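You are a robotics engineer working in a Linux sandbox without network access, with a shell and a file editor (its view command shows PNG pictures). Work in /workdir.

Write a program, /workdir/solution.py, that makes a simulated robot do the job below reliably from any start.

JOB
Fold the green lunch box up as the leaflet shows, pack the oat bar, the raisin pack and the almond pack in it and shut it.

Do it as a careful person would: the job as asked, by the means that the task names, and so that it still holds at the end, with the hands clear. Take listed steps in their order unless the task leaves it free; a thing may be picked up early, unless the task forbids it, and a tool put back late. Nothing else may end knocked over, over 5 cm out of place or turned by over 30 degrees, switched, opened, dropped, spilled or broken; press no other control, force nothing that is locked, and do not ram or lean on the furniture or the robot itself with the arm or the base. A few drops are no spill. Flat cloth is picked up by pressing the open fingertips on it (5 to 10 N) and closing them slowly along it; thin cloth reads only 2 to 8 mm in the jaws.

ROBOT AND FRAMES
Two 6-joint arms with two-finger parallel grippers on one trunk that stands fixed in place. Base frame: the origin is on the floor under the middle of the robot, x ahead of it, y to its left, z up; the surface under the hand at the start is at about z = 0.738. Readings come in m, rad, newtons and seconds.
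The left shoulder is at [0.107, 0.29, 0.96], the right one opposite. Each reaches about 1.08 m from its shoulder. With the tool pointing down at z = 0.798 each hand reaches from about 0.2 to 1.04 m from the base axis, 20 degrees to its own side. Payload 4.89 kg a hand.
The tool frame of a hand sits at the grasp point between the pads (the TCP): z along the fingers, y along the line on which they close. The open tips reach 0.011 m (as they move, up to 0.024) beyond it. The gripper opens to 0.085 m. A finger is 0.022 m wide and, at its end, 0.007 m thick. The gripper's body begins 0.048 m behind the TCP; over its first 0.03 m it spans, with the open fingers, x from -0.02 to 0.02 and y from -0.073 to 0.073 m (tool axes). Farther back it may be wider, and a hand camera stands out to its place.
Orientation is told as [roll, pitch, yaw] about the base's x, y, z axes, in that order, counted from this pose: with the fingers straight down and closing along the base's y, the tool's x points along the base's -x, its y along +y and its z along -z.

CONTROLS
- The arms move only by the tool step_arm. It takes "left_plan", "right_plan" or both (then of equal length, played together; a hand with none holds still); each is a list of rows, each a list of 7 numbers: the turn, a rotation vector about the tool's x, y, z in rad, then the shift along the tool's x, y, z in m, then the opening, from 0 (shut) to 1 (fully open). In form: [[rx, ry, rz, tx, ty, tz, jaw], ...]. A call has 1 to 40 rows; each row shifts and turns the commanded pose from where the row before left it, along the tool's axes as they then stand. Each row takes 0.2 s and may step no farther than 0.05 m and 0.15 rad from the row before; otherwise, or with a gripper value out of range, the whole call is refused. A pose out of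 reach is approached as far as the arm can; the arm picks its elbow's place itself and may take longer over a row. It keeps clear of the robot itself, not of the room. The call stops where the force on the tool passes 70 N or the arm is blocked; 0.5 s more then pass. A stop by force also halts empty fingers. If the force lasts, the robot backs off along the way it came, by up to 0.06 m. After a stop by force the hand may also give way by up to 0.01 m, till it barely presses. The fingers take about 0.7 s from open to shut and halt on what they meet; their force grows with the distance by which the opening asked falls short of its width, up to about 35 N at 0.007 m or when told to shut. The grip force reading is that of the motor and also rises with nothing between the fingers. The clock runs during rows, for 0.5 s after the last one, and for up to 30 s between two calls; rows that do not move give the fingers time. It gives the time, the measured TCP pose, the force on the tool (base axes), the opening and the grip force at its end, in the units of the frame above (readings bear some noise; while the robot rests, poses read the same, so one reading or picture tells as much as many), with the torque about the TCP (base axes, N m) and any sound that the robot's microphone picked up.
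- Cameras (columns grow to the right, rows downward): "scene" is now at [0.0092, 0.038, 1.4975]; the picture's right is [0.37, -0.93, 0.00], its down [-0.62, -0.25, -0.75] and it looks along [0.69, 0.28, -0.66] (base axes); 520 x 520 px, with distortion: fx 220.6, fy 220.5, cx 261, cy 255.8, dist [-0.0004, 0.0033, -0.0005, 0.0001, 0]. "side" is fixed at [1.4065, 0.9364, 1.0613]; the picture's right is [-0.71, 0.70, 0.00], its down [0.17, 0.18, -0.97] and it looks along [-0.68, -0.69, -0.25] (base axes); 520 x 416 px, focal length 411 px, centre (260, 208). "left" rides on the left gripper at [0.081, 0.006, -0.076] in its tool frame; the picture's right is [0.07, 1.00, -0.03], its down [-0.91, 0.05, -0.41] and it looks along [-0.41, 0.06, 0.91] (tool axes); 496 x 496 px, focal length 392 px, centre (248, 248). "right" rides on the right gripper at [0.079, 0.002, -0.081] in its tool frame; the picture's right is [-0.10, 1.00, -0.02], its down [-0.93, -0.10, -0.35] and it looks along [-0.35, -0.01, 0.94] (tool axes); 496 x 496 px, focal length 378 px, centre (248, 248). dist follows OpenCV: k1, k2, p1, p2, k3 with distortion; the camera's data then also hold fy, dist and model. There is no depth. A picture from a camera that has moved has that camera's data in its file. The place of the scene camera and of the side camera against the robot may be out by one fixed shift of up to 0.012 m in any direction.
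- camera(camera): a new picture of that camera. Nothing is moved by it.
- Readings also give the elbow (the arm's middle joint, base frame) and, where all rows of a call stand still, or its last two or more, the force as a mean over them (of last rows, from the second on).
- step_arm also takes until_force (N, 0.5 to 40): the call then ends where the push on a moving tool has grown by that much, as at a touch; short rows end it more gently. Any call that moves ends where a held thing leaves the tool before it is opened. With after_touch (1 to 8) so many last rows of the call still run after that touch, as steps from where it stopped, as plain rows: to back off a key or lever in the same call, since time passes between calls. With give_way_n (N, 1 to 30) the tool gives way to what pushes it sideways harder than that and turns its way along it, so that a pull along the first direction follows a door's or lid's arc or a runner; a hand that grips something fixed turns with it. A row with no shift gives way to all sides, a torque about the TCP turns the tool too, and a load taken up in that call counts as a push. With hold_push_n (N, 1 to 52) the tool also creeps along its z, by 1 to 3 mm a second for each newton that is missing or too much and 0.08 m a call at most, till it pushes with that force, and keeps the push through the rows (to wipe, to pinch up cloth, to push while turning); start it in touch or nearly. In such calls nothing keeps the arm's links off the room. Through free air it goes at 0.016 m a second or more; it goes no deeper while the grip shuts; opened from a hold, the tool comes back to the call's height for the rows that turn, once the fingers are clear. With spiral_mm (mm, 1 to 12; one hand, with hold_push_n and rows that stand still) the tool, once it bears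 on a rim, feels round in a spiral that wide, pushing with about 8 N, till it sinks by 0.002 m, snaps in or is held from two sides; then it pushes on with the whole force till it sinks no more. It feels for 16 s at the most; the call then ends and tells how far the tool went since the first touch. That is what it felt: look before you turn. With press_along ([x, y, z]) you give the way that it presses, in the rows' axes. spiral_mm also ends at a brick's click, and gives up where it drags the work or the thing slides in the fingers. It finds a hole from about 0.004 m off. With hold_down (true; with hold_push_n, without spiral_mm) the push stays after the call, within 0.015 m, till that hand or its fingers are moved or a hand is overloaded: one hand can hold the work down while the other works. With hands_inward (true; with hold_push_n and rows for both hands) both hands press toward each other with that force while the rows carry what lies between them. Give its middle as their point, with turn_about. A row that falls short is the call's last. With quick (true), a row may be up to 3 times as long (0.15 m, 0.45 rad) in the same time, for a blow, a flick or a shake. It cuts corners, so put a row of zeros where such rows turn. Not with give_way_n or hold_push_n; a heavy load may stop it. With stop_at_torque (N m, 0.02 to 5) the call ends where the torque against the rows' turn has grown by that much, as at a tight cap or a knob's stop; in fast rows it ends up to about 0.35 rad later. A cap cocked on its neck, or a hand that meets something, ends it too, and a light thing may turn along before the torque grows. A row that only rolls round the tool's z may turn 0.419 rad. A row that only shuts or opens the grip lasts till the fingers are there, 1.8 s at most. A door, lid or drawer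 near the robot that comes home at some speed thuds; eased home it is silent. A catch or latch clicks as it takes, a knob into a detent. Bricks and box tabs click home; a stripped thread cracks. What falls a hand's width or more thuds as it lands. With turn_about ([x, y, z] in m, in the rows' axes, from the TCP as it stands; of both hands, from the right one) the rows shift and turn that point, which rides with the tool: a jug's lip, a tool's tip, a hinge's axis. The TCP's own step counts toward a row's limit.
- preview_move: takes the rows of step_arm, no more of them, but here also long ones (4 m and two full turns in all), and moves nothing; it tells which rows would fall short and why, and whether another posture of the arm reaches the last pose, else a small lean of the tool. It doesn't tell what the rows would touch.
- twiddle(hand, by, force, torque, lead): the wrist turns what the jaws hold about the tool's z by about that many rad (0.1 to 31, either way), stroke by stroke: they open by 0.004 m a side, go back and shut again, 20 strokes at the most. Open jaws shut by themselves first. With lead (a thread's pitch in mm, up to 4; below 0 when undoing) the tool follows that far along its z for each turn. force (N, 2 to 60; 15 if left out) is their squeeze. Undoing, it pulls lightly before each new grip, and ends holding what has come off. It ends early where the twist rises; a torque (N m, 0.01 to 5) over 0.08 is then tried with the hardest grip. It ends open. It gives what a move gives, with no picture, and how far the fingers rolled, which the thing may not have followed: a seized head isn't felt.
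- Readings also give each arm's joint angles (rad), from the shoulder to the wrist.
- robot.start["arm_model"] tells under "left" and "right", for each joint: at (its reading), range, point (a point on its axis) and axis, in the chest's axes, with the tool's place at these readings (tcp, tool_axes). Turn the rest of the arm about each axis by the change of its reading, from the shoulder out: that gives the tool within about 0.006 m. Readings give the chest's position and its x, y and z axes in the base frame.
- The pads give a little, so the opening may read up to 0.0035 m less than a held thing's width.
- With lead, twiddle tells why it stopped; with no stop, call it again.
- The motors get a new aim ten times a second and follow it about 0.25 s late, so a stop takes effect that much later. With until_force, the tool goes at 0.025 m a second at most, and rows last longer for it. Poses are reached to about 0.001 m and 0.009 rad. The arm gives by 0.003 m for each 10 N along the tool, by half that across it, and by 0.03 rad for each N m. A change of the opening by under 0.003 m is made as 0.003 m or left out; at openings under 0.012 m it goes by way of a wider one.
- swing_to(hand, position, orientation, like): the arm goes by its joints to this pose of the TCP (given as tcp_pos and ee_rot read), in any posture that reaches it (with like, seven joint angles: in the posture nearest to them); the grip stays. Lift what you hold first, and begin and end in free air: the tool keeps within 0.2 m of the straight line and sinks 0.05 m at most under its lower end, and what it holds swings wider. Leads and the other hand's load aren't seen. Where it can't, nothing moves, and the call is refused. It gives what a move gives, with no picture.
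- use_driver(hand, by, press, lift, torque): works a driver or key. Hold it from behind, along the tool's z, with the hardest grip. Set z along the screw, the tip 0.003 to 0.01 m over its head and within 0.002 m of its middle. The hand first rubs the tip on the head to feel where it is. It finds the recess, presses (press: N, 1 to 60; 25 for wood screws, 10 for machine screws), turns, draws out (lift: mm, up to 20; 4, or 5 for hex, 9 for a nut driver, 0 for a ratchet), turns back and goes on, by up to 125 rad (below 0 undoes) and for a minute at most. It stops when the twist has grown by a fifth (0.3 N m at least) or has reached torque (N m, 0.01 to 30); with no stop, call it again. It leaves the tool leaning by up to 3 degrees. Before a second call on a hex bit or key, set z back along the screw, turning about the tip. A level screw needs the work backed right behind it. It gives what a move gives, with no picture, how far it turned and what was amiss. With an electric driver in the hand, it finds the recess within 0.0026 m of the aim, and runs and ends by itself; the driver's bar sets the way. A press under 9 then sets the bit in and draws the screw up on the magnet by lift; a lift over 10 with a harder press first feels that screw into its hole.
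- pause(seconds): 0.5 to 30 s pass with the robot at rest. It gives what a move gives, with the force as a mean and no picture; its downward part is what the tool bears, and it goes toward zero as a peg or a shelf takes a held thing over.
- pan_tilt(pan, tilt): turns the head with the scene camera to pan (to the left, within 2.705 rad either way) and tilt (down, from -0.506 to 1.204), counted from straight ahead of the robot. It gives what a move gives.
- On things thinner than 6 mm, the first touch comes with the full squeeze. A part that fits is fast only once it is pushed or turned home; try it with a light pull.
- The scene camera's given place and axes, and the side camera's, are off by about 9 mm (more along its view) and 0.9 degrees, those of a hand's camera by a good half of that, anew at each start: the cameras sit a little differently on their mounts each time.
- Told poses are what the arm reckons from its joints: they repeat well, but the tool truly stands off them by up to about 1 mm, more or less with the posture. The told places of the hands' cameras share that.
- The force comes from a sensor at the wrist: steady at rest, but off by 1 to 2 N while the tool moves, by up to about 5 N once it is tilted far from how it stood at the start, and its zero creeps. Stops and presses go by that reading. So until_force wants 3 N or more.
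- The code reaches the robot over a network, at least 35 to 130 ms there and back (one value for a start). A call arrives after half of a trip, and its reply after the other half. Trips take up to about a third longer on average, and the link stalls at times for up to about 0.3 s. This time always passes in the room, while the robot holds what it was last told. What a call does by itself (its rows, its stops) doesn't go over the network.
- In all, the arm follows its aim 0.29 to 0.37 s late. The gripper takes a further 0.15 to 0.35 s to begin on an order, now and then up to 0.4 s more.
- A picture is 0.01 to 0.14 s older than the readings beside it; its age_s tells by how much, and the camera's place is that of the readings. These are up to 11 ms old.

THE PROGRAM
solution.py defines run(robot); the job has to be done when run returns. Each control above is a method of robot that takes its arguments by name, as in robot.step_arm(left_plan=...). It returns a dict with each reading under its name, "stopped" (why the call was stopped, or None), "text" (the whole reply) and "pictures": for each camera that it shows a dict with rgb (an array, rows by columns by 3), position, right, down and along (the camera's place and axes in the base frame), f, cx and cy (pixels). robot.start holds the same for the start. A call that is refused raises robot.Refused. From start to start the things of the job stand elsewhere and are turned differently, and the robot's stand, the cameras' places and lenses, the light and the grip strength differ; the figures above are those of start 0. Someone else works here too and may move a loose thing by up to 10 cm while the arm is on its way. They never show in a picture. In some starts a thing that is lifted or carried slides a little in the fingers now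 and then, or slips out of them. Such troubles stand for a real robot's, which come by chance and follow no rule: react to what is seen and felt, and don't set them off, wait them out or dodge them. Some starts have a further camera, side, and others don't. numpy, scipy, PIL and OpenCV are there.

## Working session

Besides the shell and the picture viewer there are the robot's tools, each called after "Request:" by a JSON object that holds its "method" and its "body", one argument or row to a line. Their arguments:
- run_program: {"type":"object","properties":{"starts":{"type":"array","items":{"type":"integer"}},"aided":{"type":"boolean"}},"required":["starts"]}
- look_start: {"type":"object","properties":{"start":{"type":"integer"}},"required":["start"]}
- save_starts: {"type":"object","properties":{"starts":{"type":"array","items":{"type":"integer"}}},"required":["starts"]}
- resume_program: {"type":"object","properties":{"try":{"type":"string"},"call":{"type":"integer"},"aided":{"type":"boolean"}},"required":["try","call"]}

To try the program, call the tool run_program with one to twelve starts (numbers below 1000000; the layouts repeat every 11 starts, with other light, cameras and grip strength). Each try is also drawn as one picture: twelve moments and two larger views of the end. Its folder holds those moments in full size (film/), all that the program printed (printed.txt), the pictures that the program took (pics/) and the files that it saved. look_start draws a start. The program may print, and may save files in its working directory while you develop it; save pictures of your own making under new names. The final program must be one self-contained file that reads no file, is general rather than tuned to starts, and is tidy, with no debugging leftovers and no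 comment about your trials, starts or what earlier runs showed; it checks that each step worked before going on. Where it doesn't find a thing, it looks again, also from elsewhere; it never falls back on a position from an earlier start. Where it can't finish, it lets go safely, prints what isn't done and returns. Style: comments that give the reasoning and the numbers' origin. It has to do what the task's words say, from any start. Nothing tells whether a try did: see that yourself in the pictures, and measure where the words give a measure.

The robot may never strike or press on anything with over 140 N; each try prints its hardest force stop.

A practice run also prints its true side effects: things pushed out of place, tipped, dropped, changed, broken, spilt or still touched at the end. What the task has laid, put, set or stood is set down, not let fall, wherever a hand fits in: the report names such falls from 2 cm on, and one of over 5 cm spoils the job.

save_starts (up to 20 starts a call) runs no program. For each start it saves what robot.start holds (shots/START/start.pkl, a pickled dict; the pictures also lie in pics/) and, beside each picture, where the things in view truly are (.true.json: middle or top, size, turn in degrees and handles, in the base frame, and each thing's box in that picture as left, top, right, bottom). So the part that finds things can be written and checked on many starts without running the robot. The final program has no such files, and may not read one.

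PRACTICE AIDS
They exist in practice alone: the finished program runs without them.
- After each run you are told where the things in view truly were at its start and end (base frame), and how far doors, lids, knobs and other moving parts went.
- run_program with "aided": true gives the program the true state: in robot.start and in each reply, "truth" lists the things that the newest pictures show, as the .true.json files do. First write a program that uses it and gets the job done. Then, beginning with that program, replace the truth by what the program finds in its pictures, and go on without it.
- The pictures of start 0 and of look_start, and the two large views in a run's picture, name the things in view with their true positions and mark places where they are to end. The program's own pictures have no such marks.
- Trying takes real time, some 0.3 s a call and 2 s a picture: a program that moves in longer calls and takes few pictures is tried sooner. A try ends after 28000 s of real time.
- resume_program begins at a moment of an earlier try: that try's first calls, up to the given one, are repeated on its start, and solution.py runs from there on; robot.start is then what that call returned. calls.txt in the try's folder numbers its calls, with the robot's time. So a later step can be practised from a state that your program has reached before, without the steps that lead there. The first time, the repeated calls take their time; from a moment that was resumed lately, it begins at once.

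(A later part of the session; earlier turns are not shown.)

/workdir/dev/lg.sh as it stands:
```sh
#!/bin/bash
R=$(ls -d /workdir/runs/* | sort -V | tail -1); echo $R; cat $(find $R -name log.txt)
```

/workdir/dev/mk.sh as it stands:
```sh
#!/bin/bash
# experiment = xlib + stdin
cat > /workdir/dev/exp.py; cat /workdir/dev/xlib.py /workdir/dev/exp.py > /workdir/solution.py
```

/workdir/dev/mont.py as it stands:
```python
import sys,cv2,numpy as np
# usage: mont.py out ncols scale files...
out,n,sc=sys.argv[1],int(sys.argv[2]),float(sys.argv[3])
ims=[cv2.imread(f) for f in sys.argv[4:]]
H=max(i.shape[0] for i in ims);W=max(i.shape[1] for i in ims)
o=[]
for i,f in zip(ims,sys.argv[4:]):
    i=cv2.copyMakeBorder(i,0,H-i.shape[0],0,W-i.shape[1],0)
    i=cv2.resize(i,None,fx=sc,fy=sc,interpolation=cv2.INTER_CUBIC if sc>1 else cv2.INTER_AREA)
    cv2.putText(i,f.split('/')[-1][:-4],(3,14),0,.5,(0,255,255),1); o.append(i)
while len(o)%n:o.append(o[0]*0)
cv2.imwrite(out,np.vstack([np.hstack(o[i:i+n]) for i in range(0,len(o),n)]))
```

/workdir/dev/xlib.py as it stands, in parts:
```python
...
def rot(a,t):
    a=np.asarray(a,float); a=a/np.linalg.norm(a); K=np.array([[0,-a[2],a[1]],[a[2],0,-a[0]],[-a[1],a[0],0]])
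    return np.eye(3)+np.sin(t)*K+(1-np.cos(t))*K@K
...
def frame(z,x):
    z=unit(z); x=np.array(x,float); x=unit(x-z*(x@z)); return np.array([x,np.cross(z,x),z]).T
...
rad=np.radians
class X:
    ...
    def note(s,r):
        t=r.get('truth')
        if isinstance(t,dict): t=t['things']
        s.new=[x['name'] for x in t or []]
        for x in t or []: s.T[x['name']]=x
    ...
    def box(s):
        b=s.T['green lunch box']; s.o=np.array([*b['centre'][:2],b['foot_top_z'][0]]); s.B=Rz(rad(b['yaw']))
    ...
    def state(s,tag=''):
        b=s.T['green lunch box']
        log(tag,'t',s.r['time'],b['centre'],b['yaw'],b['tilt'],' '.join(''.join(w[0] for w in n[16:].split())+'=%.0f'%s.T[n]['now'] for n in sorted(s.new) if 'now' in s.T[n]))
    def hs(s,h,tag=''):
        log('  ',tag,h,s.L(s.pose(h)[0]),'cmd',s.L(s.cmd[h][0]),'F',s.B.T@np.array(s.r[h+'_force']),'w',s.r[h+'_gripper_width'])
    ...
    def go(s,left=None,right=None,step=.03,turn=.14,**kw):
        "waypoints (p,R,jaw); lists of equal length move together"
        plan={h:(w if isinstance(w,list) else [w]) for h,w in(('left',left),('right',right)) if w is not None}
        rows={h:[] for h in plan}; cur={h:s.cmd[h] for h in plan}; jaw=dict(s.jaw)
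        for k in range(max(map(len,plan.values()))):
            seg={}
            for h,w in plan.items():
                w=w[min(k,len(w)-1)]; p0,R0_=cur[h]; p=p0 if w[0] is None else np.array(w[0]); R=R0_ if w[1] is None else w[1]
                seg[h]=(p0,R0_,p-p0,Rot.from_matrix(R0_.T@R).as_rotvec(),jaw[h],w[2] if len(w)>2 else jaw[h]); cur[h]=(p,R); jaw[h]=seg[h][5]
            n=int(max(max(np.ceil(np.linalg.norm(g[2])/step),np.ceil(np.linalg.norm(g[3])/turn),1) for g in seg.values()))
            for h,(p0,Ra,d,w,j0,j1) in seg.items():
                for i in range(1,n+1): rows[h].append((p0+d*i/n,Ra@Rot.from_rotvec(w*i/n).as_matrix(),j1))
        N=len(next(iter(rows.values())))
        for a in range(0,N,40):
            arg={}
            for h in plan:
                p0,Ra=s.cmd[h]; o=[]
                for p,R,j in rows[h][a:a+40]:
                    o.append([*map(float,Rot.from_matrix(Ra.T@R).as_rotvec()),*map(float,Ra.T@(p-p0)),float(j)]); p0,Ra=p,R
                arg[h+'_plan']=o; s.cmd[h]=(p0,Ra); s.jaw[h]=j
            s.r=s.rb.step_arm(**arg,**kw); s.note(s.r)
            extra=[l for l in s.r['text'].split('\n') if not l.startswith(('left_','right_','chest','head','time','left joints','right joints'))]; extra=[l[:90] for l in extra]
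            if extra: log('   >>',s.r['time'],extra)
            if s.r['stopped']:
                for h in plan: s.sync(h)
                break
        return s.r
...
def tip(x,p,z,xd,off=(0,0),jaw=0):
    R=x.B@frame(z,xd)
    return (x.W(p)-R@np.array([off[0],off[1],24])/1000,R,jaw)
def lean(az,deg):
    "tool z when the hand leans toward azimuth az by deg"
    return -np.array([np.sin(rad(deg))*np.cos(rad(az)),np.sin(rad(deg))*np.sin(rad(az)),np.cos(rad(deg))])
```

```bash
cd /workdir; R=runs/010_start7; ls $R/pics $R/film; python3 dev/mont.py /tmp/a.png 3 1 $(ls $R/pics/*right.png | tail -2) $(ls $R/film/*.png | sed -n 9p)
```

```text
runs/010_start7/film:
00_0s.png
01_12s.png
02_18s.png
03_30s.png
04_42s.png
05_56s.png
06_62s.png
07_74s.png
08_88s.png
09_100s.png
10_106s.png
11_114s.png

runs/010_start7/pics:
085_right.json
085_right.png
088_right.json
088_right.png
```

View /tmp/a.png

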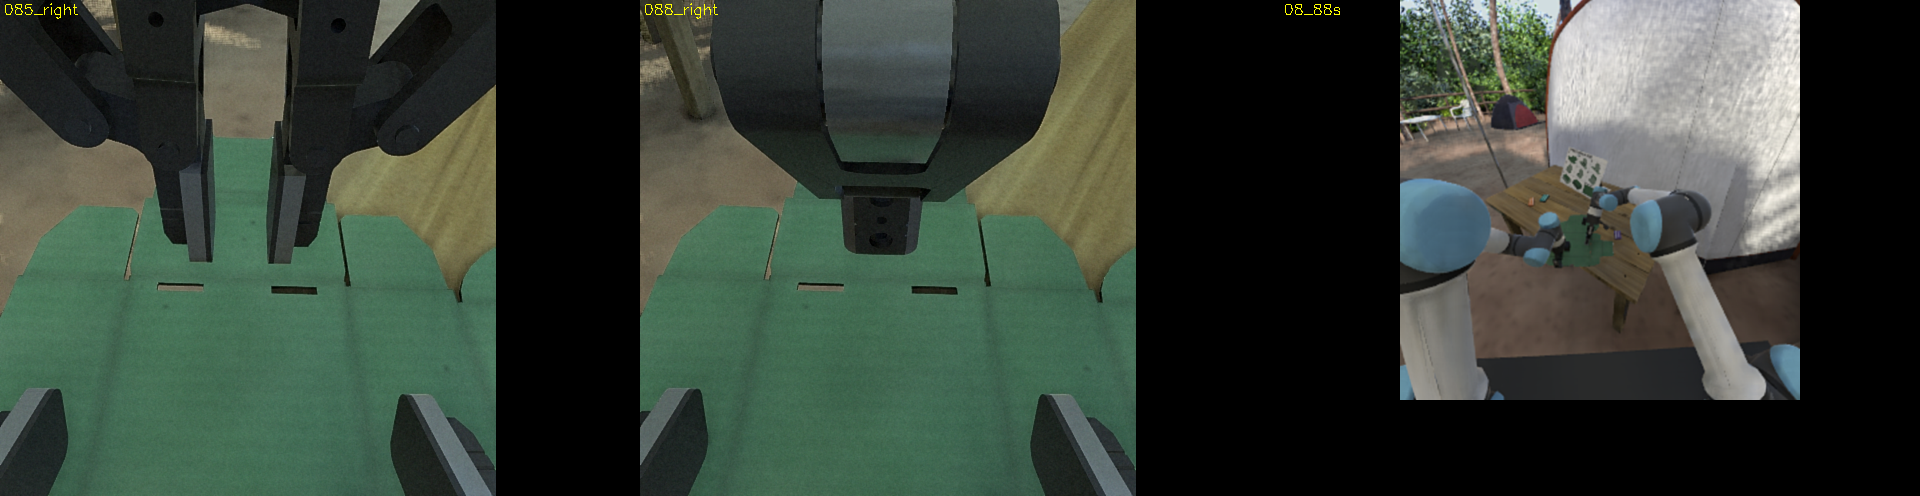

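```bash
cd /workdir; python3 - <<'E'
s=open('dev/xlib.py').read()
s=s.replace("np.array([off[0],off[1],24])/1000","np.array([off[0],off[1],reach(jaw)])/1000")
s+='''
def reach(j): return np.interp(j,[0,.2,.4,.6,.8,1],[24,23.5,22.2,19.9,16.3,11])
def ang(x,n):
    n='green lunch box '+n
    return x.T[n]['now'] if n in x.new else None
'''
open('dev/xlib.py','w').write(s)
E
dev/mk.sh <<'E'
def run(robot):
    x=X(robot); x.box()
    zr=lean(0,40); xr=[1,0,0]
    zl=lean(-90,3); xl=[0,-1,0]; off=(-11,0)
    x.go(left=tip(x,[-50,-125,60],zl,xl),right=[tip(x,[20,0,80],zr,xr,(11,0),.9)])
    x.go(right=tip(x,[-10,0,12],zr,xr,(11,0),.9)); x.go(right=tip(x,[-10,0,-7],zr,xr,(11,0),.9),step=.003); x.hs('right'); x.state(); x.box()
    def P(y,z): return tip(x,[-50,y,z],zl,xl,off)
    z0=1.2
    x.go(left=[P(-115,8)]); x.go(left=[P(-115,z0)]*3,step=.003); x.hs('left')
    for y in (-108,-106.5,-105):
        x.go(left=[P(y,z0)]*3); x.hs('left',y)
    r=51
    for a in (3,6,12,25):
        x.go(left=[P(-54-r*np.cos(rad(a)),z0+r*np.sin(rad(a)))]*3,step=.003); x.hs('left',(a,ang(x,'front wall')))
    x.state(); x.box()
    x.go(left=P(-125,15)); x.state()
    zl=lean(-90,60); r=48
    def P(a,r=48): return tip(x,[-72,-54-r*np.cos(rad(a))-1.5*np.sin(rad(a)),1.3+r*np.sin(rad(a))-1.5*np.cos(rad(a))],zl,xl,off)
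    x.go(left=[P(20,70),P(-3,70),P(-3)],step=.01); x.hs('left')
    a0=0
    for A in (10,20,45,70,90,110):
        x.go(left=[P(a) for a in np.linspace(a0,A,8)]+[P(A)]*2); x.hs('left',(A,ang(x,'front wall')))
        a0=max(0,A-75)
        x.go(left=[P(a) for a in np.linspace(A,a0,8)]+[P(a0)]*2); x.hs('left',('back',ang(x,'front wall')))
    x.r=robot.pause(seconds=10); x.note(x.r); x.state('wait')
E
```

```text
(no output)
```

Request:
{"method": "resume_program", "body": {
  "try": "009_start7",
  "call": 13,
  "aided": true
}}

```text
start 7: the program ran to its end; ended at 89 s after 27 calls; force stops 0; side effects: lunch box is still touched; picture: runs/011_start7/film.png
truly, at the start (base frame, m): green lunch box middle [0.779, 0.307, 0.749], turned -112.0 degrees; oat bar middle [1.02, 0.472, 0.756], turned 14.0 degrees; green lunch box inside top [0.783, 0.306, 0.75], turned -112.0 degrees; raisin pack middle [0.679, -0.116, 0.754], turned -180.0 degrees; almond pack middle [1.061, 0.389, 0.755], turned -12.0 degrees; green lunch box right inner wall middle [0.712, 0.141, 0.749], turned to -0.0 degrees (shut 90.0, open 0.0); green lunch box front wall middle [0.704, 0.338, 0.748], turned to -0.0 degrees (shut 90.0, open 0.0); green lunch box right wall top middle [0.723, 0.169, 0.749], turned to -0.0 degrees (shut 90.0, open 0.0); green lunch box right front ear middle [0.663, 0.234, 0.748], turned to 0.0 degrees (shut 90.0, open 0.0); green lunch box left front ear middle [0.747, 0.44, 0.748], turned to 0.0 degrees (shut 90.0, open 0.0); green lunch box right outer wall middle [0.735, 0.197, 0.749], turned to 0.0 degrees (shut 90.0, open 0.0); green lunch box right back ear middle [0.812, 0.174, 0.749], turned to -0.0 degrees (shut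 90.0, open 0.0); green lunch box left outer wall middle [0.824, 0.417, 0.749], turned to 0.0 degrees (shut 90.0, open 0.0)
truly, at the end (base frame, m): green lunch box middle [0.602, 0.123, 0.748], turned -91.0 degrees; oat bar middle [1.02, 0.472, 0.756], turned 14.0 degrees; green lunch box inside top [0.606, 0.123, 0.75], turned -91.0 degrees; raisin pack middle [0.679, -0.116, 0.754], turned -180.0 degrees; almond pack middle [1.061, 0.389, 0.755], turned -12.0 degrees; green lunch box front wall middle [0.521, 0.124, 0.749], turned to 0.0 degrees (shut 90.0, open 0.0); green lunch box back wall middle [0.684, 0.122, 0.748], turned to -0.0 degrees (shut 90.0, open 0.0); green lunch box left front ear middle [0.523, 0.235, 0.749], turned to 0.0 degrees (shut 90.0, open 0.0); green lunch box left outer wall middle [0.604, 0.241, 0.749], turned to 0.0 degrees (shut 90.0, open 0.0); green lunch box right outer wall middle [0.601, 0.004, 0.749], turned to 0.0 degrees (shut 90.0, open 0.0); green lunch box left back ear middle [0.684, 0.233, 0.749], turned to 0.1 degrees (shut 90.0, open 0.0); green lunch box left wall top middle [0.604, 0.272, 0.749], turned to -0.0 degrees (shut 90.0, open 0.0); green lunch box right front ear middle [0.521, 0.013, 0.749], turned to 0.1 degrees (shut 90.0, open 0.0); green lunch box right back ear middle [0.681, 0.011, 0.749], turned to 0.1 degrees (shut 90.0, open 0.0); green lunch box right wall top middle [0.601, -0.027, 0.749], turned to -0.0 degrees (shut 90.0, open 0.0); green lunch box lid middle [0.764, 0.121, 0.748], turned to -0.0 degrees (shut 90.0, open 0.0)
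truly, parts that move: green lunch box right inner wall turns from 90 (shut) to 0 (open) degrees: -0 at the start, -0 to -0 on the way, -0 at the end; green lunch box front wall turns from 90 (shut) to 0 (open) degrees: -0 at the start, -0 to 3.8 on the way, 0 at the end; green lunch box right wall top turns from 90 (shut) to 0 (open) degrees: -0 at the start, -0 to -0 on the way, -0 at the end; green lunch box right front ear turns from 90 (shut) to 0 (open) degrees: 0 at the start, 0 to 0.1 on the way, 0.1 at the end; green lunch box left front ear turns from 90 (shut) to 0 (open) degrees: 0 at the start, 0 to 0.1 on the way, 0 at the end; green lunch box right outer wall turns from 90 (shut) to 0 (open) degrees: 0 at the start, 0 to 0 on the way, 0 at the end; green lunch box right back ear turns from 90 (shut) to 0 (open) degrees: -0 at the start, -0 to 0.1 on the way, 0.1 at the end; green lunch box left outer wall turns from 90 (shut) to 0 (open) degrees: 0 at the start, 0 to 0 on the way, 0 at the end
```

```bash
cd /workdir; dev/lg.sh | cut -c1-110
```

```text
/workdir/runs/011_start7
    right [-11.1  -0.8  19.5] cmd [-9.7  0.  10.5] F [-1.3 -1.1 16.6] w 0.0785
 t 28.3 [0.601, 0.123, 0.748] -90.0 0 bw=-0 fw=0 lbe=0 lfe=0 low=0 lwt=-0 l=0 rbe=0 rfe=0 row=0 rwt=-0
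    left [ -50.2 -126.7   24.8] cmd [ -50.  -127.2   24.6] F [ 0.2 -0.3 -0.3] w 0.0
   -108 left [ -50.7 -120.9   25. ] cmd [ -50.  -120.2   24.6] F [ 0.4 -4.  -0.1] w 0.0
   -106.5 left [ -50.8 -120.2   24.9] cmd [ -50.  -118.7   24.6] F [-0.3 -6.6  0.5] w 0.0
   -105 left [ -51.  -119.1   24.7] cmd [ -50.  -117.2   24.6] F [-0.1 -8.2  1.8] w 0.0
   (3, 1.7) left [ -51.1 -119.1   26.4] cmd [ -50.  -117.2   27.3] F [ 0.6 -6.5 -0.6] w 0.0
   (6, 3.8) left [ -50.9 -118.7   28.1] cmd [ -50.  -117.    29.9] F [-0.1 -6.3 -1.3] w 0.0
   (12, 0.0) left [ -51.1 -116.    34.8] cmd [ -50.  -116.1   35.2] F [ 0.2  0.1 -0.7] w 0.0
   (25, 0.0) left [ -50.6 -111.6   46.5] cmd [ -50.  -112.5   46.1] F [ 0.8  0.3 -0.6] w 0.0
 t 41.8 [0.602, 0.123, 0.748] -91.0 0 bw=0 fw=0 lbe=0 lfe=0 low=0 lwt=-0 l=-0 rbe=0 rfe=0 row=0 rwt=-0
 t 42.7 [0.602, 0.123, 0.748] -91.0 0 bw=0 fw=0 lbe=0 lfe=0 low=0 lwt=-0 l=-0 rbe=0 rfe=0 row=0 rwt=-0
   >> 45.1 ['left hand out of reach, approached as far as the arm can: row 8 (row 8: the arm would meet']
    left [ -69.8 -144.8   28. ] cmd [ -72.  -128.1   -0.2] F [ 1.8 -1.2 -1.9] w 0.0
   (10, 0.0) left [ -69.8 -143.    37.8] cmd [ -72.  -127.8   10.6] F [ 0.8 -1.5 -2.8] w 0.0
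   ('back', 0.0) left [ -69.4 -144.9   30.5] cmd [ -72.  -128.3    2.3] F [ 1.  -0.7 -2.1] w 0.0
   (20, 0.0) left [ -69.7 -140.5   46.6] cmd [ -72.  -125.9   18.8] F [ 1.1 -0.3 -2.8] w 0.0
   ('back', 0.0) left [ -69.5 -144.7   30.4] cmd [ -72.  -128.3    2.3] F [ 1.3 -0.9 -2. ] w 0.0
   (45, 0.0) left [ -70.  -127.9   63.1] cmd [ -72.  -115.3   36.7] F [ 0.9 -1.  -3.1] w 0.0
   ('back', 0.0) left [ -69.7 -144.5   30.5] cmd [ -72.  -128.3    2.3] F [ 1.  -0.4 -2.4] w 0.0
   (70, 0.0) left [ -69.6 -109.    72.6] cmd [-72.  -98.1  48.4] F [ 1.6 -0.6 -2.1] w 0.0
   ('back', 0.0) left [ -70.  -144.9   30.7] cmd [ -72.  -128.3    2.3] F [ 0.9 -0.3 -2.2] w 0.0
   (90, 0.0) left [-69.8 -92.4  74.7] cmd [-72.  -81.8  51.8] F [ 1.3 -1.2 -2.1] w 0.0
   ('back', 0.0) left [ -70.3 -141.8   42.7] cmd [ -72.  -127.    14.7] F [ 1.3 -0.3 -2.5] w 0.0
   (110, 0.0) left [-69.5 -76.2  70.3] cmd [-72.  -65.3  49.4] F [ 1.7 -1.5 -2.1] w 0.0
   ('back', 0.0) left [ -70.4 -133.9   56.9] cmd [ -72.  -120.5   30.1] F [ 0.4 -1.1 -1.7] w 0.0
wait t 89.1 [0.602, 0.123, 0.748] -91.0 0 bw=-0 fw=0 lbe=0 lfe=0 low=0 lwt=-0 l=-0 rbe=0 rfe=0 row=0 rwt=-0
```

```bash
cd /workdir; sed -i "s/if s.r\['stopped'\]:/if s.r['stopped'] or 'out of reach' in s.r['text']:/; s/l\[:90\]/l[:200]/" dev/xlib.py
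dev/mk.sh <<'E'
def run(robot):
    x=X(robot); x.box()
    zr=lean(0,40); xr=[1,0,0]
    zl=lean(-90,0); xl=[0,-1,0]; off=(-11,0)
    x.go(left=tip(x,[0,-125,60],zl,xl),right=[tip(x,[40,0,80],zr,xr,(11,0),.9)])
    x.go(right=tip(x,[30,0,12],zr,xr,(11,0),.9)); x.go(right=tip(x,[30,0,-10],zr,xr,(11,0),.9),step=.003); x.hs('right'); x.state(); x.box()
    def P(y,z): return tip(x,[25,y,z],zl,xl,off)
    z0=0
    x.go(left=[P(-115,8)]); x.go(left=[P(-115,z0)]*3,step=.003); x.hs('left')
    x.go(left=[P(-105,z0)],step=.003); x.hs('left')
    r=51
    x.go(left=[P(-54-r*np.cos(rad(a)),z0+r*np.sin(rad(a))) for a in (5,12,20,30,40)]); x.hs('left',(ang(x,'front wall')))
    for i in range(3):
        x.go(left=[(None,None)]*3); x.hs('left',(ang(x,'front wall')))
    x.state(); x.box()
    x.go(left=P(-125,35)); x.state()
    zl=lean(-160,85); r=48; xl=[0,0,1]
    def P(a,r=48): return tip(x,[-72,-54-r*np.cos(rad(a))-12*np.sin(rad(a)),1.3+r*np.sin(rad(a))-12*np.cos(rad(a))],zl,xl)
    x.go(left=[P(20,80)]); x.go(left=[P(-3,80),P(-3)],step=.01); x.hs('left')
    a0=0
    for A in (10,20,45,70,90,110):
        x.go(left=[P(a) for a in np.linspace(a0,A,8)]+[P(A)]*4); x.hs('left',(A,ang(x,'front wall')))
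        a0=max(-3,A-75)
        x.go(left=[P(a) for a in np.linspace(A,a0,8)]+[P(a0)]*4); x.hs('left',('back',ang(x,'front wall')))
    x.r=robot.pause(seconds=10); x.note(x.r); x.state('wait')
E
```

```text
(no output)
```

Request:
{"method": "resume_program", "body": {
  "try": "009_start7",
  "call": 13,
  "aided": true
}}

```text
start 7: the program ran to its end; ended at 96 s after 26 calls; force stops 0; side effects: lunch box is still touched; picture: runs/012_start7/film.png
truly, at the start (base frame, m): green lunch box middle [0.779, 0.307, 0.749], turned -112.0 degrees; oat bar middle [1.02, 0.472, 0.756], turned 14.0 degrees; green lunch box inside top [0.783, 0.306, 0.75], turned -112.0 degrees; raisin pack middle [0.679, -0.116, 0.754], turned -180.0 degrees; almond pack middle [1.061, 0.389, 0.755], turned -12.0 degrees; green lunch box right inner wall middle [0.712, 0.141, 0.749], turned to -0.0 degrees (shut 90.0, open 0.0); green lunch box front wall middle [0.704, 0.338, 0.748], turned to -0.0 degrees (shut 90.0, open 0.0); green lunch box right wall top middle [0.723, 0.169, 0.749], turned to -0.0 degrees (shut 90.0, open 0.0); green lunch box right front ear middle [0.663, 0.234, 0.748], turned to 0.0 degrees (shut 90.0, open 0.0); green lunch box left front ear middle [0.747, 0.44, 0.748], turned to 0.0 degrees (shut 90.0, open 0.0); green lunch box right outer wall middle [0.735, 0.197, 0.749], turned to 0.0 degrees (shut 90.0, open 0.0); green lunch box right back ear middle [0.812, 0.174, 0.749], turned to -0.0 degrees (shut 90.0, open 0.0); green lunch box left outer wall middle [0.824, 0.417, 0.749], turned to 0.0 degrees (shut 90.0, open 0.0)
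truly, at the end (base frame, m): green lunch box middle [0.614, 0.117, 0.748], turned -98.0 degrees; oat bar middle [1.02, 0.472, 0.756], turned 14.0 degrees; green lunch box inside top [0.618, 0.116, 0.75], turned -98.0 degrees; raisin pack middle [0.679, -0.116, 0.754], turned -180.0 degrees; almond pack middle [1.061, 0.389, 0.755], turned -12.0 degrees; green lunch box left front ear middle [0.554, 0.237, 0.761], turned to -1.4 degrees (shut 90.0, open 0.0); green lunch box front wall middle [0.538, 0.128, 0.762], turned to 30.4 degrees (shut 90.0, open 0.0); green lunch box right outer wall middle [0.598, -0.001, 0.749], turned to 0.1 degrees (shut 90.0, open 0.0); green lunch box back wall middle [0.695, 0.105, 0.749], turned to 0.0 degrees (shut 90.0, open 0.0); green lunch box right front ear middle [0.523, 0.018, 0.762], turned to 0.1 degrees (shut 90.0, open 0.0); green lunch box right back ear middle [0.678, -0.004, 0.749], turned to 0.1 degrees (shut 90.0, open 0.0); green lunch box right wall top middle [0.593, -0.031, 0.749], turned to -0.0 degrees (shut 90.0, open 0.0); green lunch box left outer wall middle [0.631, 0.234, 0.749], turned to 0.1 degrees (shut 90.0, open 0.0); green lunch box left wall top middle [0.635, 0.265, 0.749], turned to -0.0 degrees (shut 90.0, open 0.0); green lunch box right inner wall middle [0.589, -0.061, 0.749], turned to -0.0 degrees (shut 90.0, open 0.0); green lunch box left back ear middle [0.709, 0.215, 0.749], turned to 0.1 degrees (shut 90.0, open 0.0)
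truly, parts that move: green lunch box right inner wall turns from 90 (shut) to 0 (open) degrees: -0 at the start, -0 to -0 on the way, -0 at the end; green lunch box front wall turns from 90 (shut) to 0 (open) degrees: -0 at the start, -0 to 60.9 on the way, 30.4 at the end; green lunch box right wall top turns from 90 (shut) to 0 (open) degrees: -0 at the start, -0 to -0 on the way, -0 at the end; green lunch box right front ear turns from 90 (shut) to 0 (open) degrees: 0 at the start, 0 to 0.1 on the way, 0.1 at the end; green lunch box left front ear turns from 90 (shut) to 0 (open) degrees: 0 at the start, -5 to 1.4 on the way, -1.4 at the end; green lunch box right outer wall turns from 90 (shut) to 0 (open) degrees: 0 at the start, 0 to 0.1 on the way, 0.1 at the end; green lunch box right back ear turns from 90 (shut) to 0 (open) degrees: -0 at the start, -0 to 0.1 on the way, 0.1 at the end; green lunch box left outer wall turns from 90 (shut) to 0 (open) degrees: 0 at the start, 0 to 0.1 on the way, 0.1 at the end
```

```bash
cd /workdir; dev/lg.sh | cut -c1-200
```

```text
/workdir/runs/012_start7
    right [28.8 -0.5 19.4] cmd [30.3 -0.   7.5] F [-4.  -0.6 22.9] w 0.0788
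 t 28.4 [0.601, 0.123, 0.748] -90.0 0 bw=-0 fw=0 lbe=0 lfe=0 low=0 l=0 rbe=0 rfe=0 riw=-0 row=0 rwt=-0
    left [  24.2 -126.4   24.4] cmd [  25. -126.   24.] F [ 0.3  0.1 -0.2] w 0.0
    left [  24.6 -119.5   24.9] cmd [  25. -116.   24.] F [ 0.2 -8.1  1.1] w 0.0
   0.4 left [  24.4 -104.4   57.9] cmd [  25.  -104.1   56.8] F [ 0.1  0.1 -0.7] w 0.0
   0.4 left [  24.4 -104.5   57.9] cmd [  25.  -104.1   56.8] F [ 0.1  0.1 -0.5] w 0.0
   0.4 left [  24.4 -104.5   57.9] cmd [  25.  -104.1   56.8] F [-0.1  0.1 -0.7] w 0.0
   0.4 left [  24.4 -104.5   57.9] cmd [  25.  -104.1   56.8] F [ 0.2 -0.  -0.7] w 0.0
 t 39.0 [0.602, 0.123, 0.748] -90.0 0 bw=0 fw=0 lbe=0 lfe=0 low=0 l=-0 rbe=0 rfe=0 riw=-0 row=0 rwt=-0
 t 40.1 [0.602, 0.123, 0.748] -90.0 0 bw=0 fw=0 lbe=0 lfe=0 low=0 l=-0 rbe=0 rfe=0 riw=-0 row=0 rwt=-0
    left [ -95.8 -111.4  -10. ] cmd [ -94.5 -109.5  -11.1] F [-2.6 -6.6 -2.2] w 0.0
   (10, 10.3) left [ -95.7 -111.7    0.2] cmd [ -94.5 -111.5   -0.1] F [ 1.9  1.2 -5.7] w 0.0
   ('back', 0.1) left [ -95.6 -110.9  -10.3] cmd [ -94.5 -109.5  -11.1] F [ 1.  -4.7 -1.9] w 0.0
   (20, 19.1) left [ -95.4 -111.9    8.9] cmd [ -94.5 -111.4    8.5] F [ 2.3 -0.3 -7.8] w 0.0
   ('back', 2.5) left [ -95.1 -111.1  -10.3] cmd [ -94.5 -109.5  -11.1] F [ 0.5 -5.  -1.4] w 0.0
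   (45, 40.7) left [ -95.7 -105.2   28.9] cmd [ -94.5 -104.6   28.8] F [ 1.1 -1.2 -7.4] w 0.0
   ('back', 9.9) left [ -94.8 -109.9  -10.3] cmd [ -94.5 -109.5  -11.1] F [ 0.4 -0.5 -2.5] w 0.0
   (70, 56.4) left [-94.7 -91.6  45. ] cmd [-94.5 -89.9  44.4] F [ 2.  -3.9 -4.4] w 0.0
   ('back', 24.4) left [ -95.1 -109.7  -11. ] cmd [ -94.5 -109.5  -11.1] F [ 1.  -0.  -2.4] w 0.0
   (90, 60.9) left [-95.  -76.2  51.7] cmd [-94.5 -74.2  51.4] F [-1.9 -8.5 -2.7] w 0.0
   ('back', 30.6) left [ -94.9 -111.7    4.9] cmd [ -94.5 -111.6    4.2] F [ 0.4  0.1 -2.8] w 0.0
   (110, 30.4) left [-95.4 -57.7  53.4] cmd [-94.5 -57.   52.6] F [ 0.2  0.5 -2.7] w 0.0
   ('back', 30.4) left [ -95.2 -108.8   21.7] cmd [ -94.5 -108.4   21.1] F [ 0.8  0.5 -1.9] w 0.0
wait t 96.3 [0.614, 0.117, 0.748] -98.0 0 bw=0 fw=30 lbe=0 lfe=-1 low=0 lwt=-0 rbe=0 rfe=0 riw=-0 row=0 rwt=-0
```

```bash
cd /workdir
python3 - <<'E'
s=open('dev/xlib.py').read()
s=s.replace("return np.interp(j,[0,.2,.4,.6,.8,1],[24,23.5,22.2,19.9,16.3,11])","return np.sqrt(57.5**2-(37-(85.2-85*j)/2)**2)-33.1")
open('dev/xlib.py','w').write(s)
E
dev/mk.sh <<'E'
def run(robot):
    x=X(robot); x.box()
    zr=lean(0,35); xr=[1,0,0]
    zl=lean(-90,5); xl=[-1,0,0]; off=(0,-42.5)
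    def P(y,z): return tip(x,[-25,y,z],zl,xl,off,1)
    x.go(left=P(-115,60),right=[tip(x,[40,0,80],zr,xr,(11,0),.9)])
    x.go(right=tip(x,[30,0,12],zr,xr,(11,0),.9)); x.go(right=tip(x,[30,0,-15],zr,xr,(11,0),.9),step=.003); x.hs('right'); x.state(); x.box()
    for r in (50,47,44):
        z0=0
        x.go(left=[P(-115,8)]); x.go(left=[P(-115,z0)]*3,step=.003); x.hs('left',r)
        x.go(left=[P(-54-r,z0)]*3,step=.003); x.hs('left')
        for a in (3,6,9,12,16,20,25,30,40,50,60):
            x.go(left=[P(-54-r*np.cos(rad(a)),z0+r*np.sin(rad(a)))]*3); A=ang(x,'front wall'); x.hs('left',(a,A))
            if A is not None and A<a-8: break
        x.go(left=P(-125,35)); x.state(); x.box()
        if a==60 or (A or 0)>3: break
E
```

```text
(no output)
```

Request:
{"method": "resume_program", "body": {
  "try": "009_start7",
  "call": 13,
  "aided": true
}}

```text
start 7: the program ran to its end; ended at 51 s after 18 calls; force stops 0; side effects: lunch box is still touched; picture: runs/013_start7/film.png
truly, at the start (base frame, m): green lunch box middle [0.779, 0.307, 0.749], turned -112.0 degrees; oat bar middle [1.02, 0.472, 0.756], turned 14.0 degrees; green lunch box inside top [0.783, 0.306, 0.75], turned -112.0 degrees; raisin pack middle [0.679, -0.116, 0.754], turned -180.0 degrees; almond pack middle [1.061, 0.389, 0.755], turned -12.0 degrees; green lunch box right inner wall middle [0.712, 0.141, 0.749], turned to -0.0 degrees (shut 90.0, open 0.0); green lunch box front wall middle [0.704, 0.338, 0.748], turned to -0.0 degrees (shut 90.0, open 0.0); green lunch box right wall top middle [0.723, 0.169, 0.749], turned to -0.0 degrees (shut 90.0, open 0.0); green lunch box right front ear middle [0.663, 0.234, 0.748], turned to 0.0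 degrees (shut 90.0, open 0.0); green lunch box left front ear middle [0.747, 0.44, 0.748], turned to 0.0 degrees (shut 90.0, open 0.0); green lunch box right outer wall middle [0.735, 0.197, 0.749], turned to 0.0 degrees (shut 90.0, open 0.0); green lunch box right back ear middle [0.812, 0.174, 0.749], turned to -0.0 degrees (shut 90.0, open 0.0); green lunch box left outer wall middle [0.824, 0.417, 0.749], turned to 0.0 degrees (shut 90.0, open 0.0)
truly, at the end (base frame, m): green lunch box middle [0.602, 0.123, 0.748], turned -91.0 degrees; oat bar middle [1.02, 0.472, 0.756], turned 14.0 degrees; green lunch box inside top [0.606, 0.123, 0.75], turned -91.0 degrees; raisin pack middle [0.679, -0.116, 0.754], turned -180.0 degrees; almond pack middle [1.061, 0.389, 0.755], turned -12.0 degrees; green lunch box front wall middle [0.524, 0.124, 0.76], turned to 25.2 degrees (shut 90.0, open 0.0); green lunch box back wall middle [0.684, 0.122, 0.749], turned to 0.0 degrees (shut 90.0, open 0.0); green lunch box right outer wall middle [0.601, 0.005, 0.749], turned to 0.0 degrees (shut 90.0, open 0.0); green lunch box left front ear middle [0.526, 0.235, 0.76], turned to 0.1 degrees (shut 90.0, open 0.0); green lunch box right front ear middle [0.524, 0.013, 0.76], turned to 0.1 degrees (shut 90.0, open 0.0); green lunch box right back ear middle [0.681, 0.011, 0.749], turned to 0.1 degrees (shut 90.0, open 0.0); green lunch box right wall top middle [0.601, -0.026, 0.749], turned to -0.0 degrees (shut 90.0, open 0.0); green lunch box left outer wall middle [0.604, 0.242, 0.749], turned to 0.0 degrees (shut 90.0, open 0.0); green lunch box right inner wall middle [0.6, -0.056, 0.749], turned to -0.0 degrees (shut 90.0, open 0.0); green lunch box left wall top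 middle [0.604, 0.273, 0.749], turned to -0.0 degrees (shut 90.0, open 0.0); green lunch box left back ear middle [0.684, 0.233, 0.749], turned to 0.1 degrees (shut 90.0, open 0.0)
truly, parts that move: green lunch box right inner wall turns from 90 (shut) to 0 (open) degrees: -0 at the start, -0 to -0 on the way, -0 at the end; green lunch box front wall turns from 90 (shut) to 0 (open) degrees: -0 at the start, -0 to 56.4 on the way, 25.2 at the end; green lunch box right wall top turns from 90 (shut) to 0 (open) degrees: -0 at the start, -0 to -0 on the way, -0 at the end; green lunch box right front ear turns from 90 (shut) to 0 (open) degrees: 0 at the start, 0 to 0.1 on the way, 0.1 at the end; green lunch box left front ear turns from 90 (shut) to 0 (open) degrees: 0 at the start, 0 to 0.1 on the way, 0.1 at the end; green lunch box right outer wall turns from 90 (shut) to 0 (open) degrees: 0 at the start, 0 to 0 on the way, 0 at the end; green lunch box right back ear turns from 90 (shut) to 0 (open) degrees: -0 at the start, -0 to 0.1 on the way, 0.1 at the end; green lunch box left outer wall turns from 90 (shut) to 0 (open) degrees: 0 at the start, 0 to 0 on the way, 0 at the end
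```

```bash
cd /workdir; dev/lg.sh | cut -c1-200
```

```text
/workdir/runs/013_start7
    right [27.8  0.2 18.5] cmd [29.2 -0.   3. ] F [-2.  -2.3 31. ] w 0.0804
 t 29.5 [0.601, 0.123, 0.748] -90.0 0 bw=-0 fw=0 lbe=0 lfe=0 low=0 lwt=-0 rbe=0 rfe=0 riw=-0 row=0 rwt=-0
   50 left [-25.4 -72.9  14.8] cmd [-25.  -73.6  14.7] F [ 0.3 -0.8 -0.2] w 0.0851
    left [-25.6 -65.6  14.9] cmd [-25.  -62.6  14.7] F [ 1.4 -8.4 -0.8] w 0.0857
   (3, 2.0) left [-25.5 -65.5  16.8] cmd [-25.  -62.6  17.3] F [-0.1 -7.3 -1.4] w 0.0857
   (6, 4.2) left [-25.4 -65.4  18.8] cmd [-25.  -62.3  19.9] F [-0.4 -7.  -1.8] w 0.0851
   (9, 7.4) left [-25.5 -64.7  22. ] cmd [-25.  -62.   22.5] F [-0.5 -9.5 -2. ] w 0.0857
   (12, 9.4) left [-25.6 -64.3  23.8] cmd [-25.  -61.5  25.1] F [-0.4 -9.1 -2.4] w 0.0857
   (16, 13.5) left [-25.7 -63.7  27.6] cmd [-25.  -60.7  28.4] F [-0.  -7.5 -3.7] w 0.0857
   (20, 16.5) left [-25.5 -62.6  30.5] cmd [-25.  -59.6  31.8] F [-0.1 -8.7 -3.1] w 0.0857
   (25, 20.8) left [-25.5 -61.1  34.5] cmd [-25.  -57.9  35.8] F [-0.3 -9.5 -2. ] w 0.0857
   (30, 26.3) left [-25.5 -59.   39.2] cmd [-25.  -55.9  39.7] F [ 0.7 -9.1 -1. ] w 0.0857
   (40, 36.1) left [-25.8 -53.8  47.1] cmd [-25.  -50.9  46.8] F [-0.1 -8.7 -0.1] w 0.0857
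   (50, 46.0) left [-25.4 -47.7  54.3] cmd [-25.  -44.8  53. ] F [-0.7 -8.2  2. ] w 0.0857
   (60, 56.4) left [-25.4 -39.9  60.6] cmd [-25.  -37.6  58. ] F [-0.5 -7.7  3.8] w 0.0857
 t 50.8 [0.602, 0.123, 0.748] -91.0 0 bw=0 fw=25 lbe=0 lfe=0 low=0 lwt=-0 rbe=0 rfe=0 riw=-0 row=0 rwt=-0
```

```bash
cd /workdir
cat > dev/geo.py <<'E'
import numpy as np,sys
sys.path.insert(0,'/workdir/dev')
from xlib import *
from scipy.spatial import cKDTree
import cv2
def mir(p): return [(-a,b) for a,b in p]
def sym(p): return p+mir(p)[::-1]
ear=[(87.6,57),(135,57),(138,63),(138,91),(113,106),(87.6,107)]
PAN={'floor':(None,None,None,sym([(90.7,-54),(90.7,54)])),
 'fw':('floor',(0,-54),(-1,0),sym([(87.6,-54),(87.6,-108.5)])),'bw':('floor',(0,54),(1,0),sym([(87.6,54),(87.6,109)])),
 'l':('bw',(0,109),(1,0),sym([(80,109),(80,213.6)])),'tf':('l',(0,213.6),(1,0),sym([(75,213.6),(75,246),(70,257),(58,263)]))}
for n,s in(('r',1),('l',-1)):
    m=lambda p:[(s*a,b) for a,b in p]
    PAN[n+'be']=('bw',(s*87.6,0),(0,-s),m(ear)); PAN[n+'fe']=('fw',(s*87.6,0),(0,-s),m([(a,-b) for a,b in ear]))
    PAN[n+'ow']=('floor',(s*90.7,0),(0,-s),m([(90.7,-55.5),(146,-55.5),(146,55.5),(90.7,55.5)]))
    PAN[n+'wt']=(n+'ow',(s*146,0),(0,-s),m([(146,-52),(152.5,-52),(152.5,52),(146,52)]))
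    PAN[n+'iw']=(n+'wt',(s*152.5,0),(0,-s),m([(152.5,-51.5),(206.5,-48),(206.5,48),(152.5,51.5)]))
    PAN[n+'lw']=('l',(s*79.8,0),(0,-s),m([(80,111),(101,121),(110,131),(123,150),(125.5,158),(125.5,190),(80,207)]))
def pts(poly,d=1.5):
    P=np.array(poly,'f'); g=[(a,b) for a in np.arange(P[:,0].min(),P[:,0].max()+.1,d) for b in np.arange(P[:,1].min(),P[:,1].max()+.1,d) if cv2.pointPolygonTest(P,(float(a),float(b)),False)>=0]
    return np.c_[np.array(g),np.full(len(g),1.4)]
PTS={n:pts(v[3]) for n,v in PAN.items()}
def place(n,P,A):
    P=np.array(P,float)
    while PAN[n][0]:
        par,pv,ax,_=PAN[n]; pv=np.r_[pv,1.4]; P=(P-pv)@rot(np.r_[ax,0],rad(A.get(n,0))).T+pv; n=par
    return P
def slab(poly,hx,d=2.5):
    P=np.array(poly,float); e=np.vstack([np.linspace(a,b,int(np.linalg.norm(b-a)/d)+2) for a,b in zip(P,np.roll(P,1,0))])
    o=[np.c_[np.full(len(e),x),e] for x in np.linspace(-hx,hx,int(2*hx/d)+2)]
    f=pts(poly,d*1.5)[:,:2]; o+=[np.c_[np.full(len(f),x),f] for x in(-hx,hx)]
    return np.vstack(o)
_G={}
def grip(jaw):
    "points (x,y,z from tip plane); returns fingertip part, rest"
    if jaw not in _G:
        w=jaw*42.6; re=reach(jaw); th=.8*(1-jaw); L=138.4+re
        dy,ds=30.6+31.5*np.cos(th)+3.76*np.sin(th),L-(54.9+31.5*np.sin(th)-3.76*np.cos(th))
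        t=slab([(w,0),(w+7,0),(w+13,5),(w+15,30),(w,37)],11)
        r=[slab([(w+15,30),(w+31,47),(w+30,56),(w+2,48)],13.5),slab([(w+2,38),(w+13,38),(19,L-61),(7,L-61)],19.5),slab([(w+31,47),(dy+8,ds-3),(dy+3,ds+8),(30,L-48),(w+20,54)],13.5)]
        t=np.vstack([t,t*[1,-1,1]]); r=np.vstack(r); r=np.vstack([r,r*[1,-1,1]])
        a=np.linspace(0,2*np.pi,60); cyl=[np.c_[(38 if s<L else 42)*np.cos(a),42*np.sin(a),a*0+s] for s in np.arange(L-66,L+150,5)]
        cam=slab([(-22,re+70),(22,re+70),(22,re+110),(-22,re+110)],30,5)+[75,0,0]
        _G[jaw]=(t*[1,1,-1],np.vstack([r,*cyl,cam])*[1,1,-1])
    return _G[jaw]
def hand(p,z,xd,off=(0,0),jaw=0):
    R=frame(z,xd); return [(g-[off[0],off[1],0])@R.T+p for g in grip(jaw)]
def clear(H,A,lim=8):
    o=[]
    for tag,g in zip(('tip','body'),H):
        T=cKDTree(g[g[:,2]<260])
        for n in PAN:
            d=T.query(place(n,PTS[n],A),distance_upper_bound=lim+1.4)[0].min()-1.4
            if d<lim: o.append(f'{tag}:{n}={d:.0f}')
    if H[1][:,2].min()<lim: o.append('table=%.0f'%H[1][:,2].min())
    return ' '.join(o)
def hh(H,G): return round(cKDTree(np.vstack(H)).query(np.vstack(G))[0].min())
E
cat > /tmp/t.py <<'E'
import sys; sys.path.insert(0,'/workdir/dev')
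from geo import *
H=hand([20,-45,3],lean(0,40),[1,0,0],(11,0),.5)
print('hold1',clear(H,{'bw':128}))
for a in (30,60,90,125):
    P=place('bw',[-50,100,0],{'bw':a}); G=hand(P,lean(180-35,55),[0,0,1],(0,0),0); print(a,P,clear(G,{'bw':a}),hh(H,G))
A={'bw':90,'fw':125}
for az,ln in((-15,25),(-20,30),(-30,20)):
  H=hand([20,15,5],lean(az,ln),[0,-1,0]); print('hold2',az,ln,clear(H,A))
A={'bw':90,'fw':90,'rbe':95,'rfe':95,'lbe':95,'lfe':95,'row':60}
for xd in ([1,0,0],[1,-1,0],[0,-1,0]):
 for az,ln in((-15,25),(-20,30),(-30,20)):
  for x0 in (0,30):
    H=hand([x0,0,5],lean(az,ln),xd); print('hold3',xd,az,ln,x0,clear(H,A))
E
python3 /tmp/t.py
```

```text
hold1 tip:floor=0 tip:fw=0 body:l=-1 body:tf=-1 body:rlw=-1
30 [-50.   94.5  23.2] tip:bw=-1 tip:l=-1 tip:lbe=5 tip:llw=-1 body:bw=-0 body:l=-1 body:tf=5 body:lbe=2 body:llw=-1 111
60 [-50.   78.2  40.5] tip:bw=-1 tip:l=-1 tip:lbe=5 tip:llw=-1 body:bw=1 body:l=-1 body:tf=8 body:lbe=2 body:llw=-1 101
90 [-50.   55.4  47.4] tip:bw=-1 tip:l=-1 tip:lbe=7 tip:llw=2 body:bw=5 body:l=-1 body:tf=-0 body:lbe=5 body:llw=-1 87
125 [-50.   28.8  39.9] tip:bw=-1 tip:l=-1 68
hold2 -15 25 tip:floor=-1
hold2 -20 30 tip:floor=-1 body:fw=7
hold2 -30 20 tip:floor=-1
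hold3 [1, 0, 0] -15 25 0 tip:floor=-1 body:fw=-1 body:l=-1 body:row=3 body:rwt=-1 body:riw=-1
hold3 [1, 0, 0] -15 25 30 tip:floor=-1 body:fw=-1 body:l=-1 body:rwt=8 body:riw=-1 body:rlw=1
hold3 [1, 0, 0] -20 30 0 tip:floor=-1 body:fw=-1 body:l=4 body:rfe=5 body:row=-1 body:rwt=-0 body:riw=-1
hold3 [1, 0, 0] -20 30 30 tip:floor=-1 body:fw=-1 body:l=4 body:rfe=4 body:rwt=1 body:riw=-1 body:rlw=4
hold3 [1, 0, 0] -30 20 0 tip:floor=-1 body:fw=-1 body:l=4 body:rwt=5 body:riw=-1
hold3 [1, 0, 0] -30 20 30 tip:floor=-1 body:fw=-1 body:l=4 body:riw=-1
hold3 [1, -1, 0] -15 25 0 tip:floor=-1 body:fw=6 body:rbe=8 body:rfe=6
hold3 [1, -1, 0] -15 25 30 tip:floor=-1 body:rbe=-1 body:rwt=5 body:riw=-0
hold3 [1, -1, 0] -20 30 0 tip:floor=-1 body:fw=1 body:rbe=4 body:rfe=1 body:row=8
hold3 [1, -1, 0] -20 30 30 tip:floor=-1 body:fw=6 body:rbe=-1 body:rfe=3 body:row=5 body:rwt=-1 body:riw=-1
hold3 [1, -1, 0] -30 20 0 tip:floor=-1 body:fw=6
hold3 [1, -1, 0] -30 20 30 tip:floor=-1 body:fw=6 body:rbe=6 body:riw=4
hold3 [0, -1, 0] -15 25 0 tip:floor=-1 body:rfe=1
hold3 [0, -1, 0] -15 25 30 tip:floor=-1 body:rbe=-0 body:rfe=-1 body:row=3 body:rwt=-1 body:riw=-1
hold3 [0, -1, 0] -20 30 0 tip:floor=-1 body:rbe=6 body:rfe=-1
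hold3 [0, -1, 0] -20 30 30 tip:floor=-1 body:rbe=-1 body:rfe=-1 body:row=-1 body:rwt=-1 body:riw=-1
hold3 [0, -1, 0] -30 20 0 tip:floor=-1 body:rfe=8
hold3 [0, -1, 0] -30 20 30 tip:floor=-1 body:rbe=6 body:rfe=-1
```

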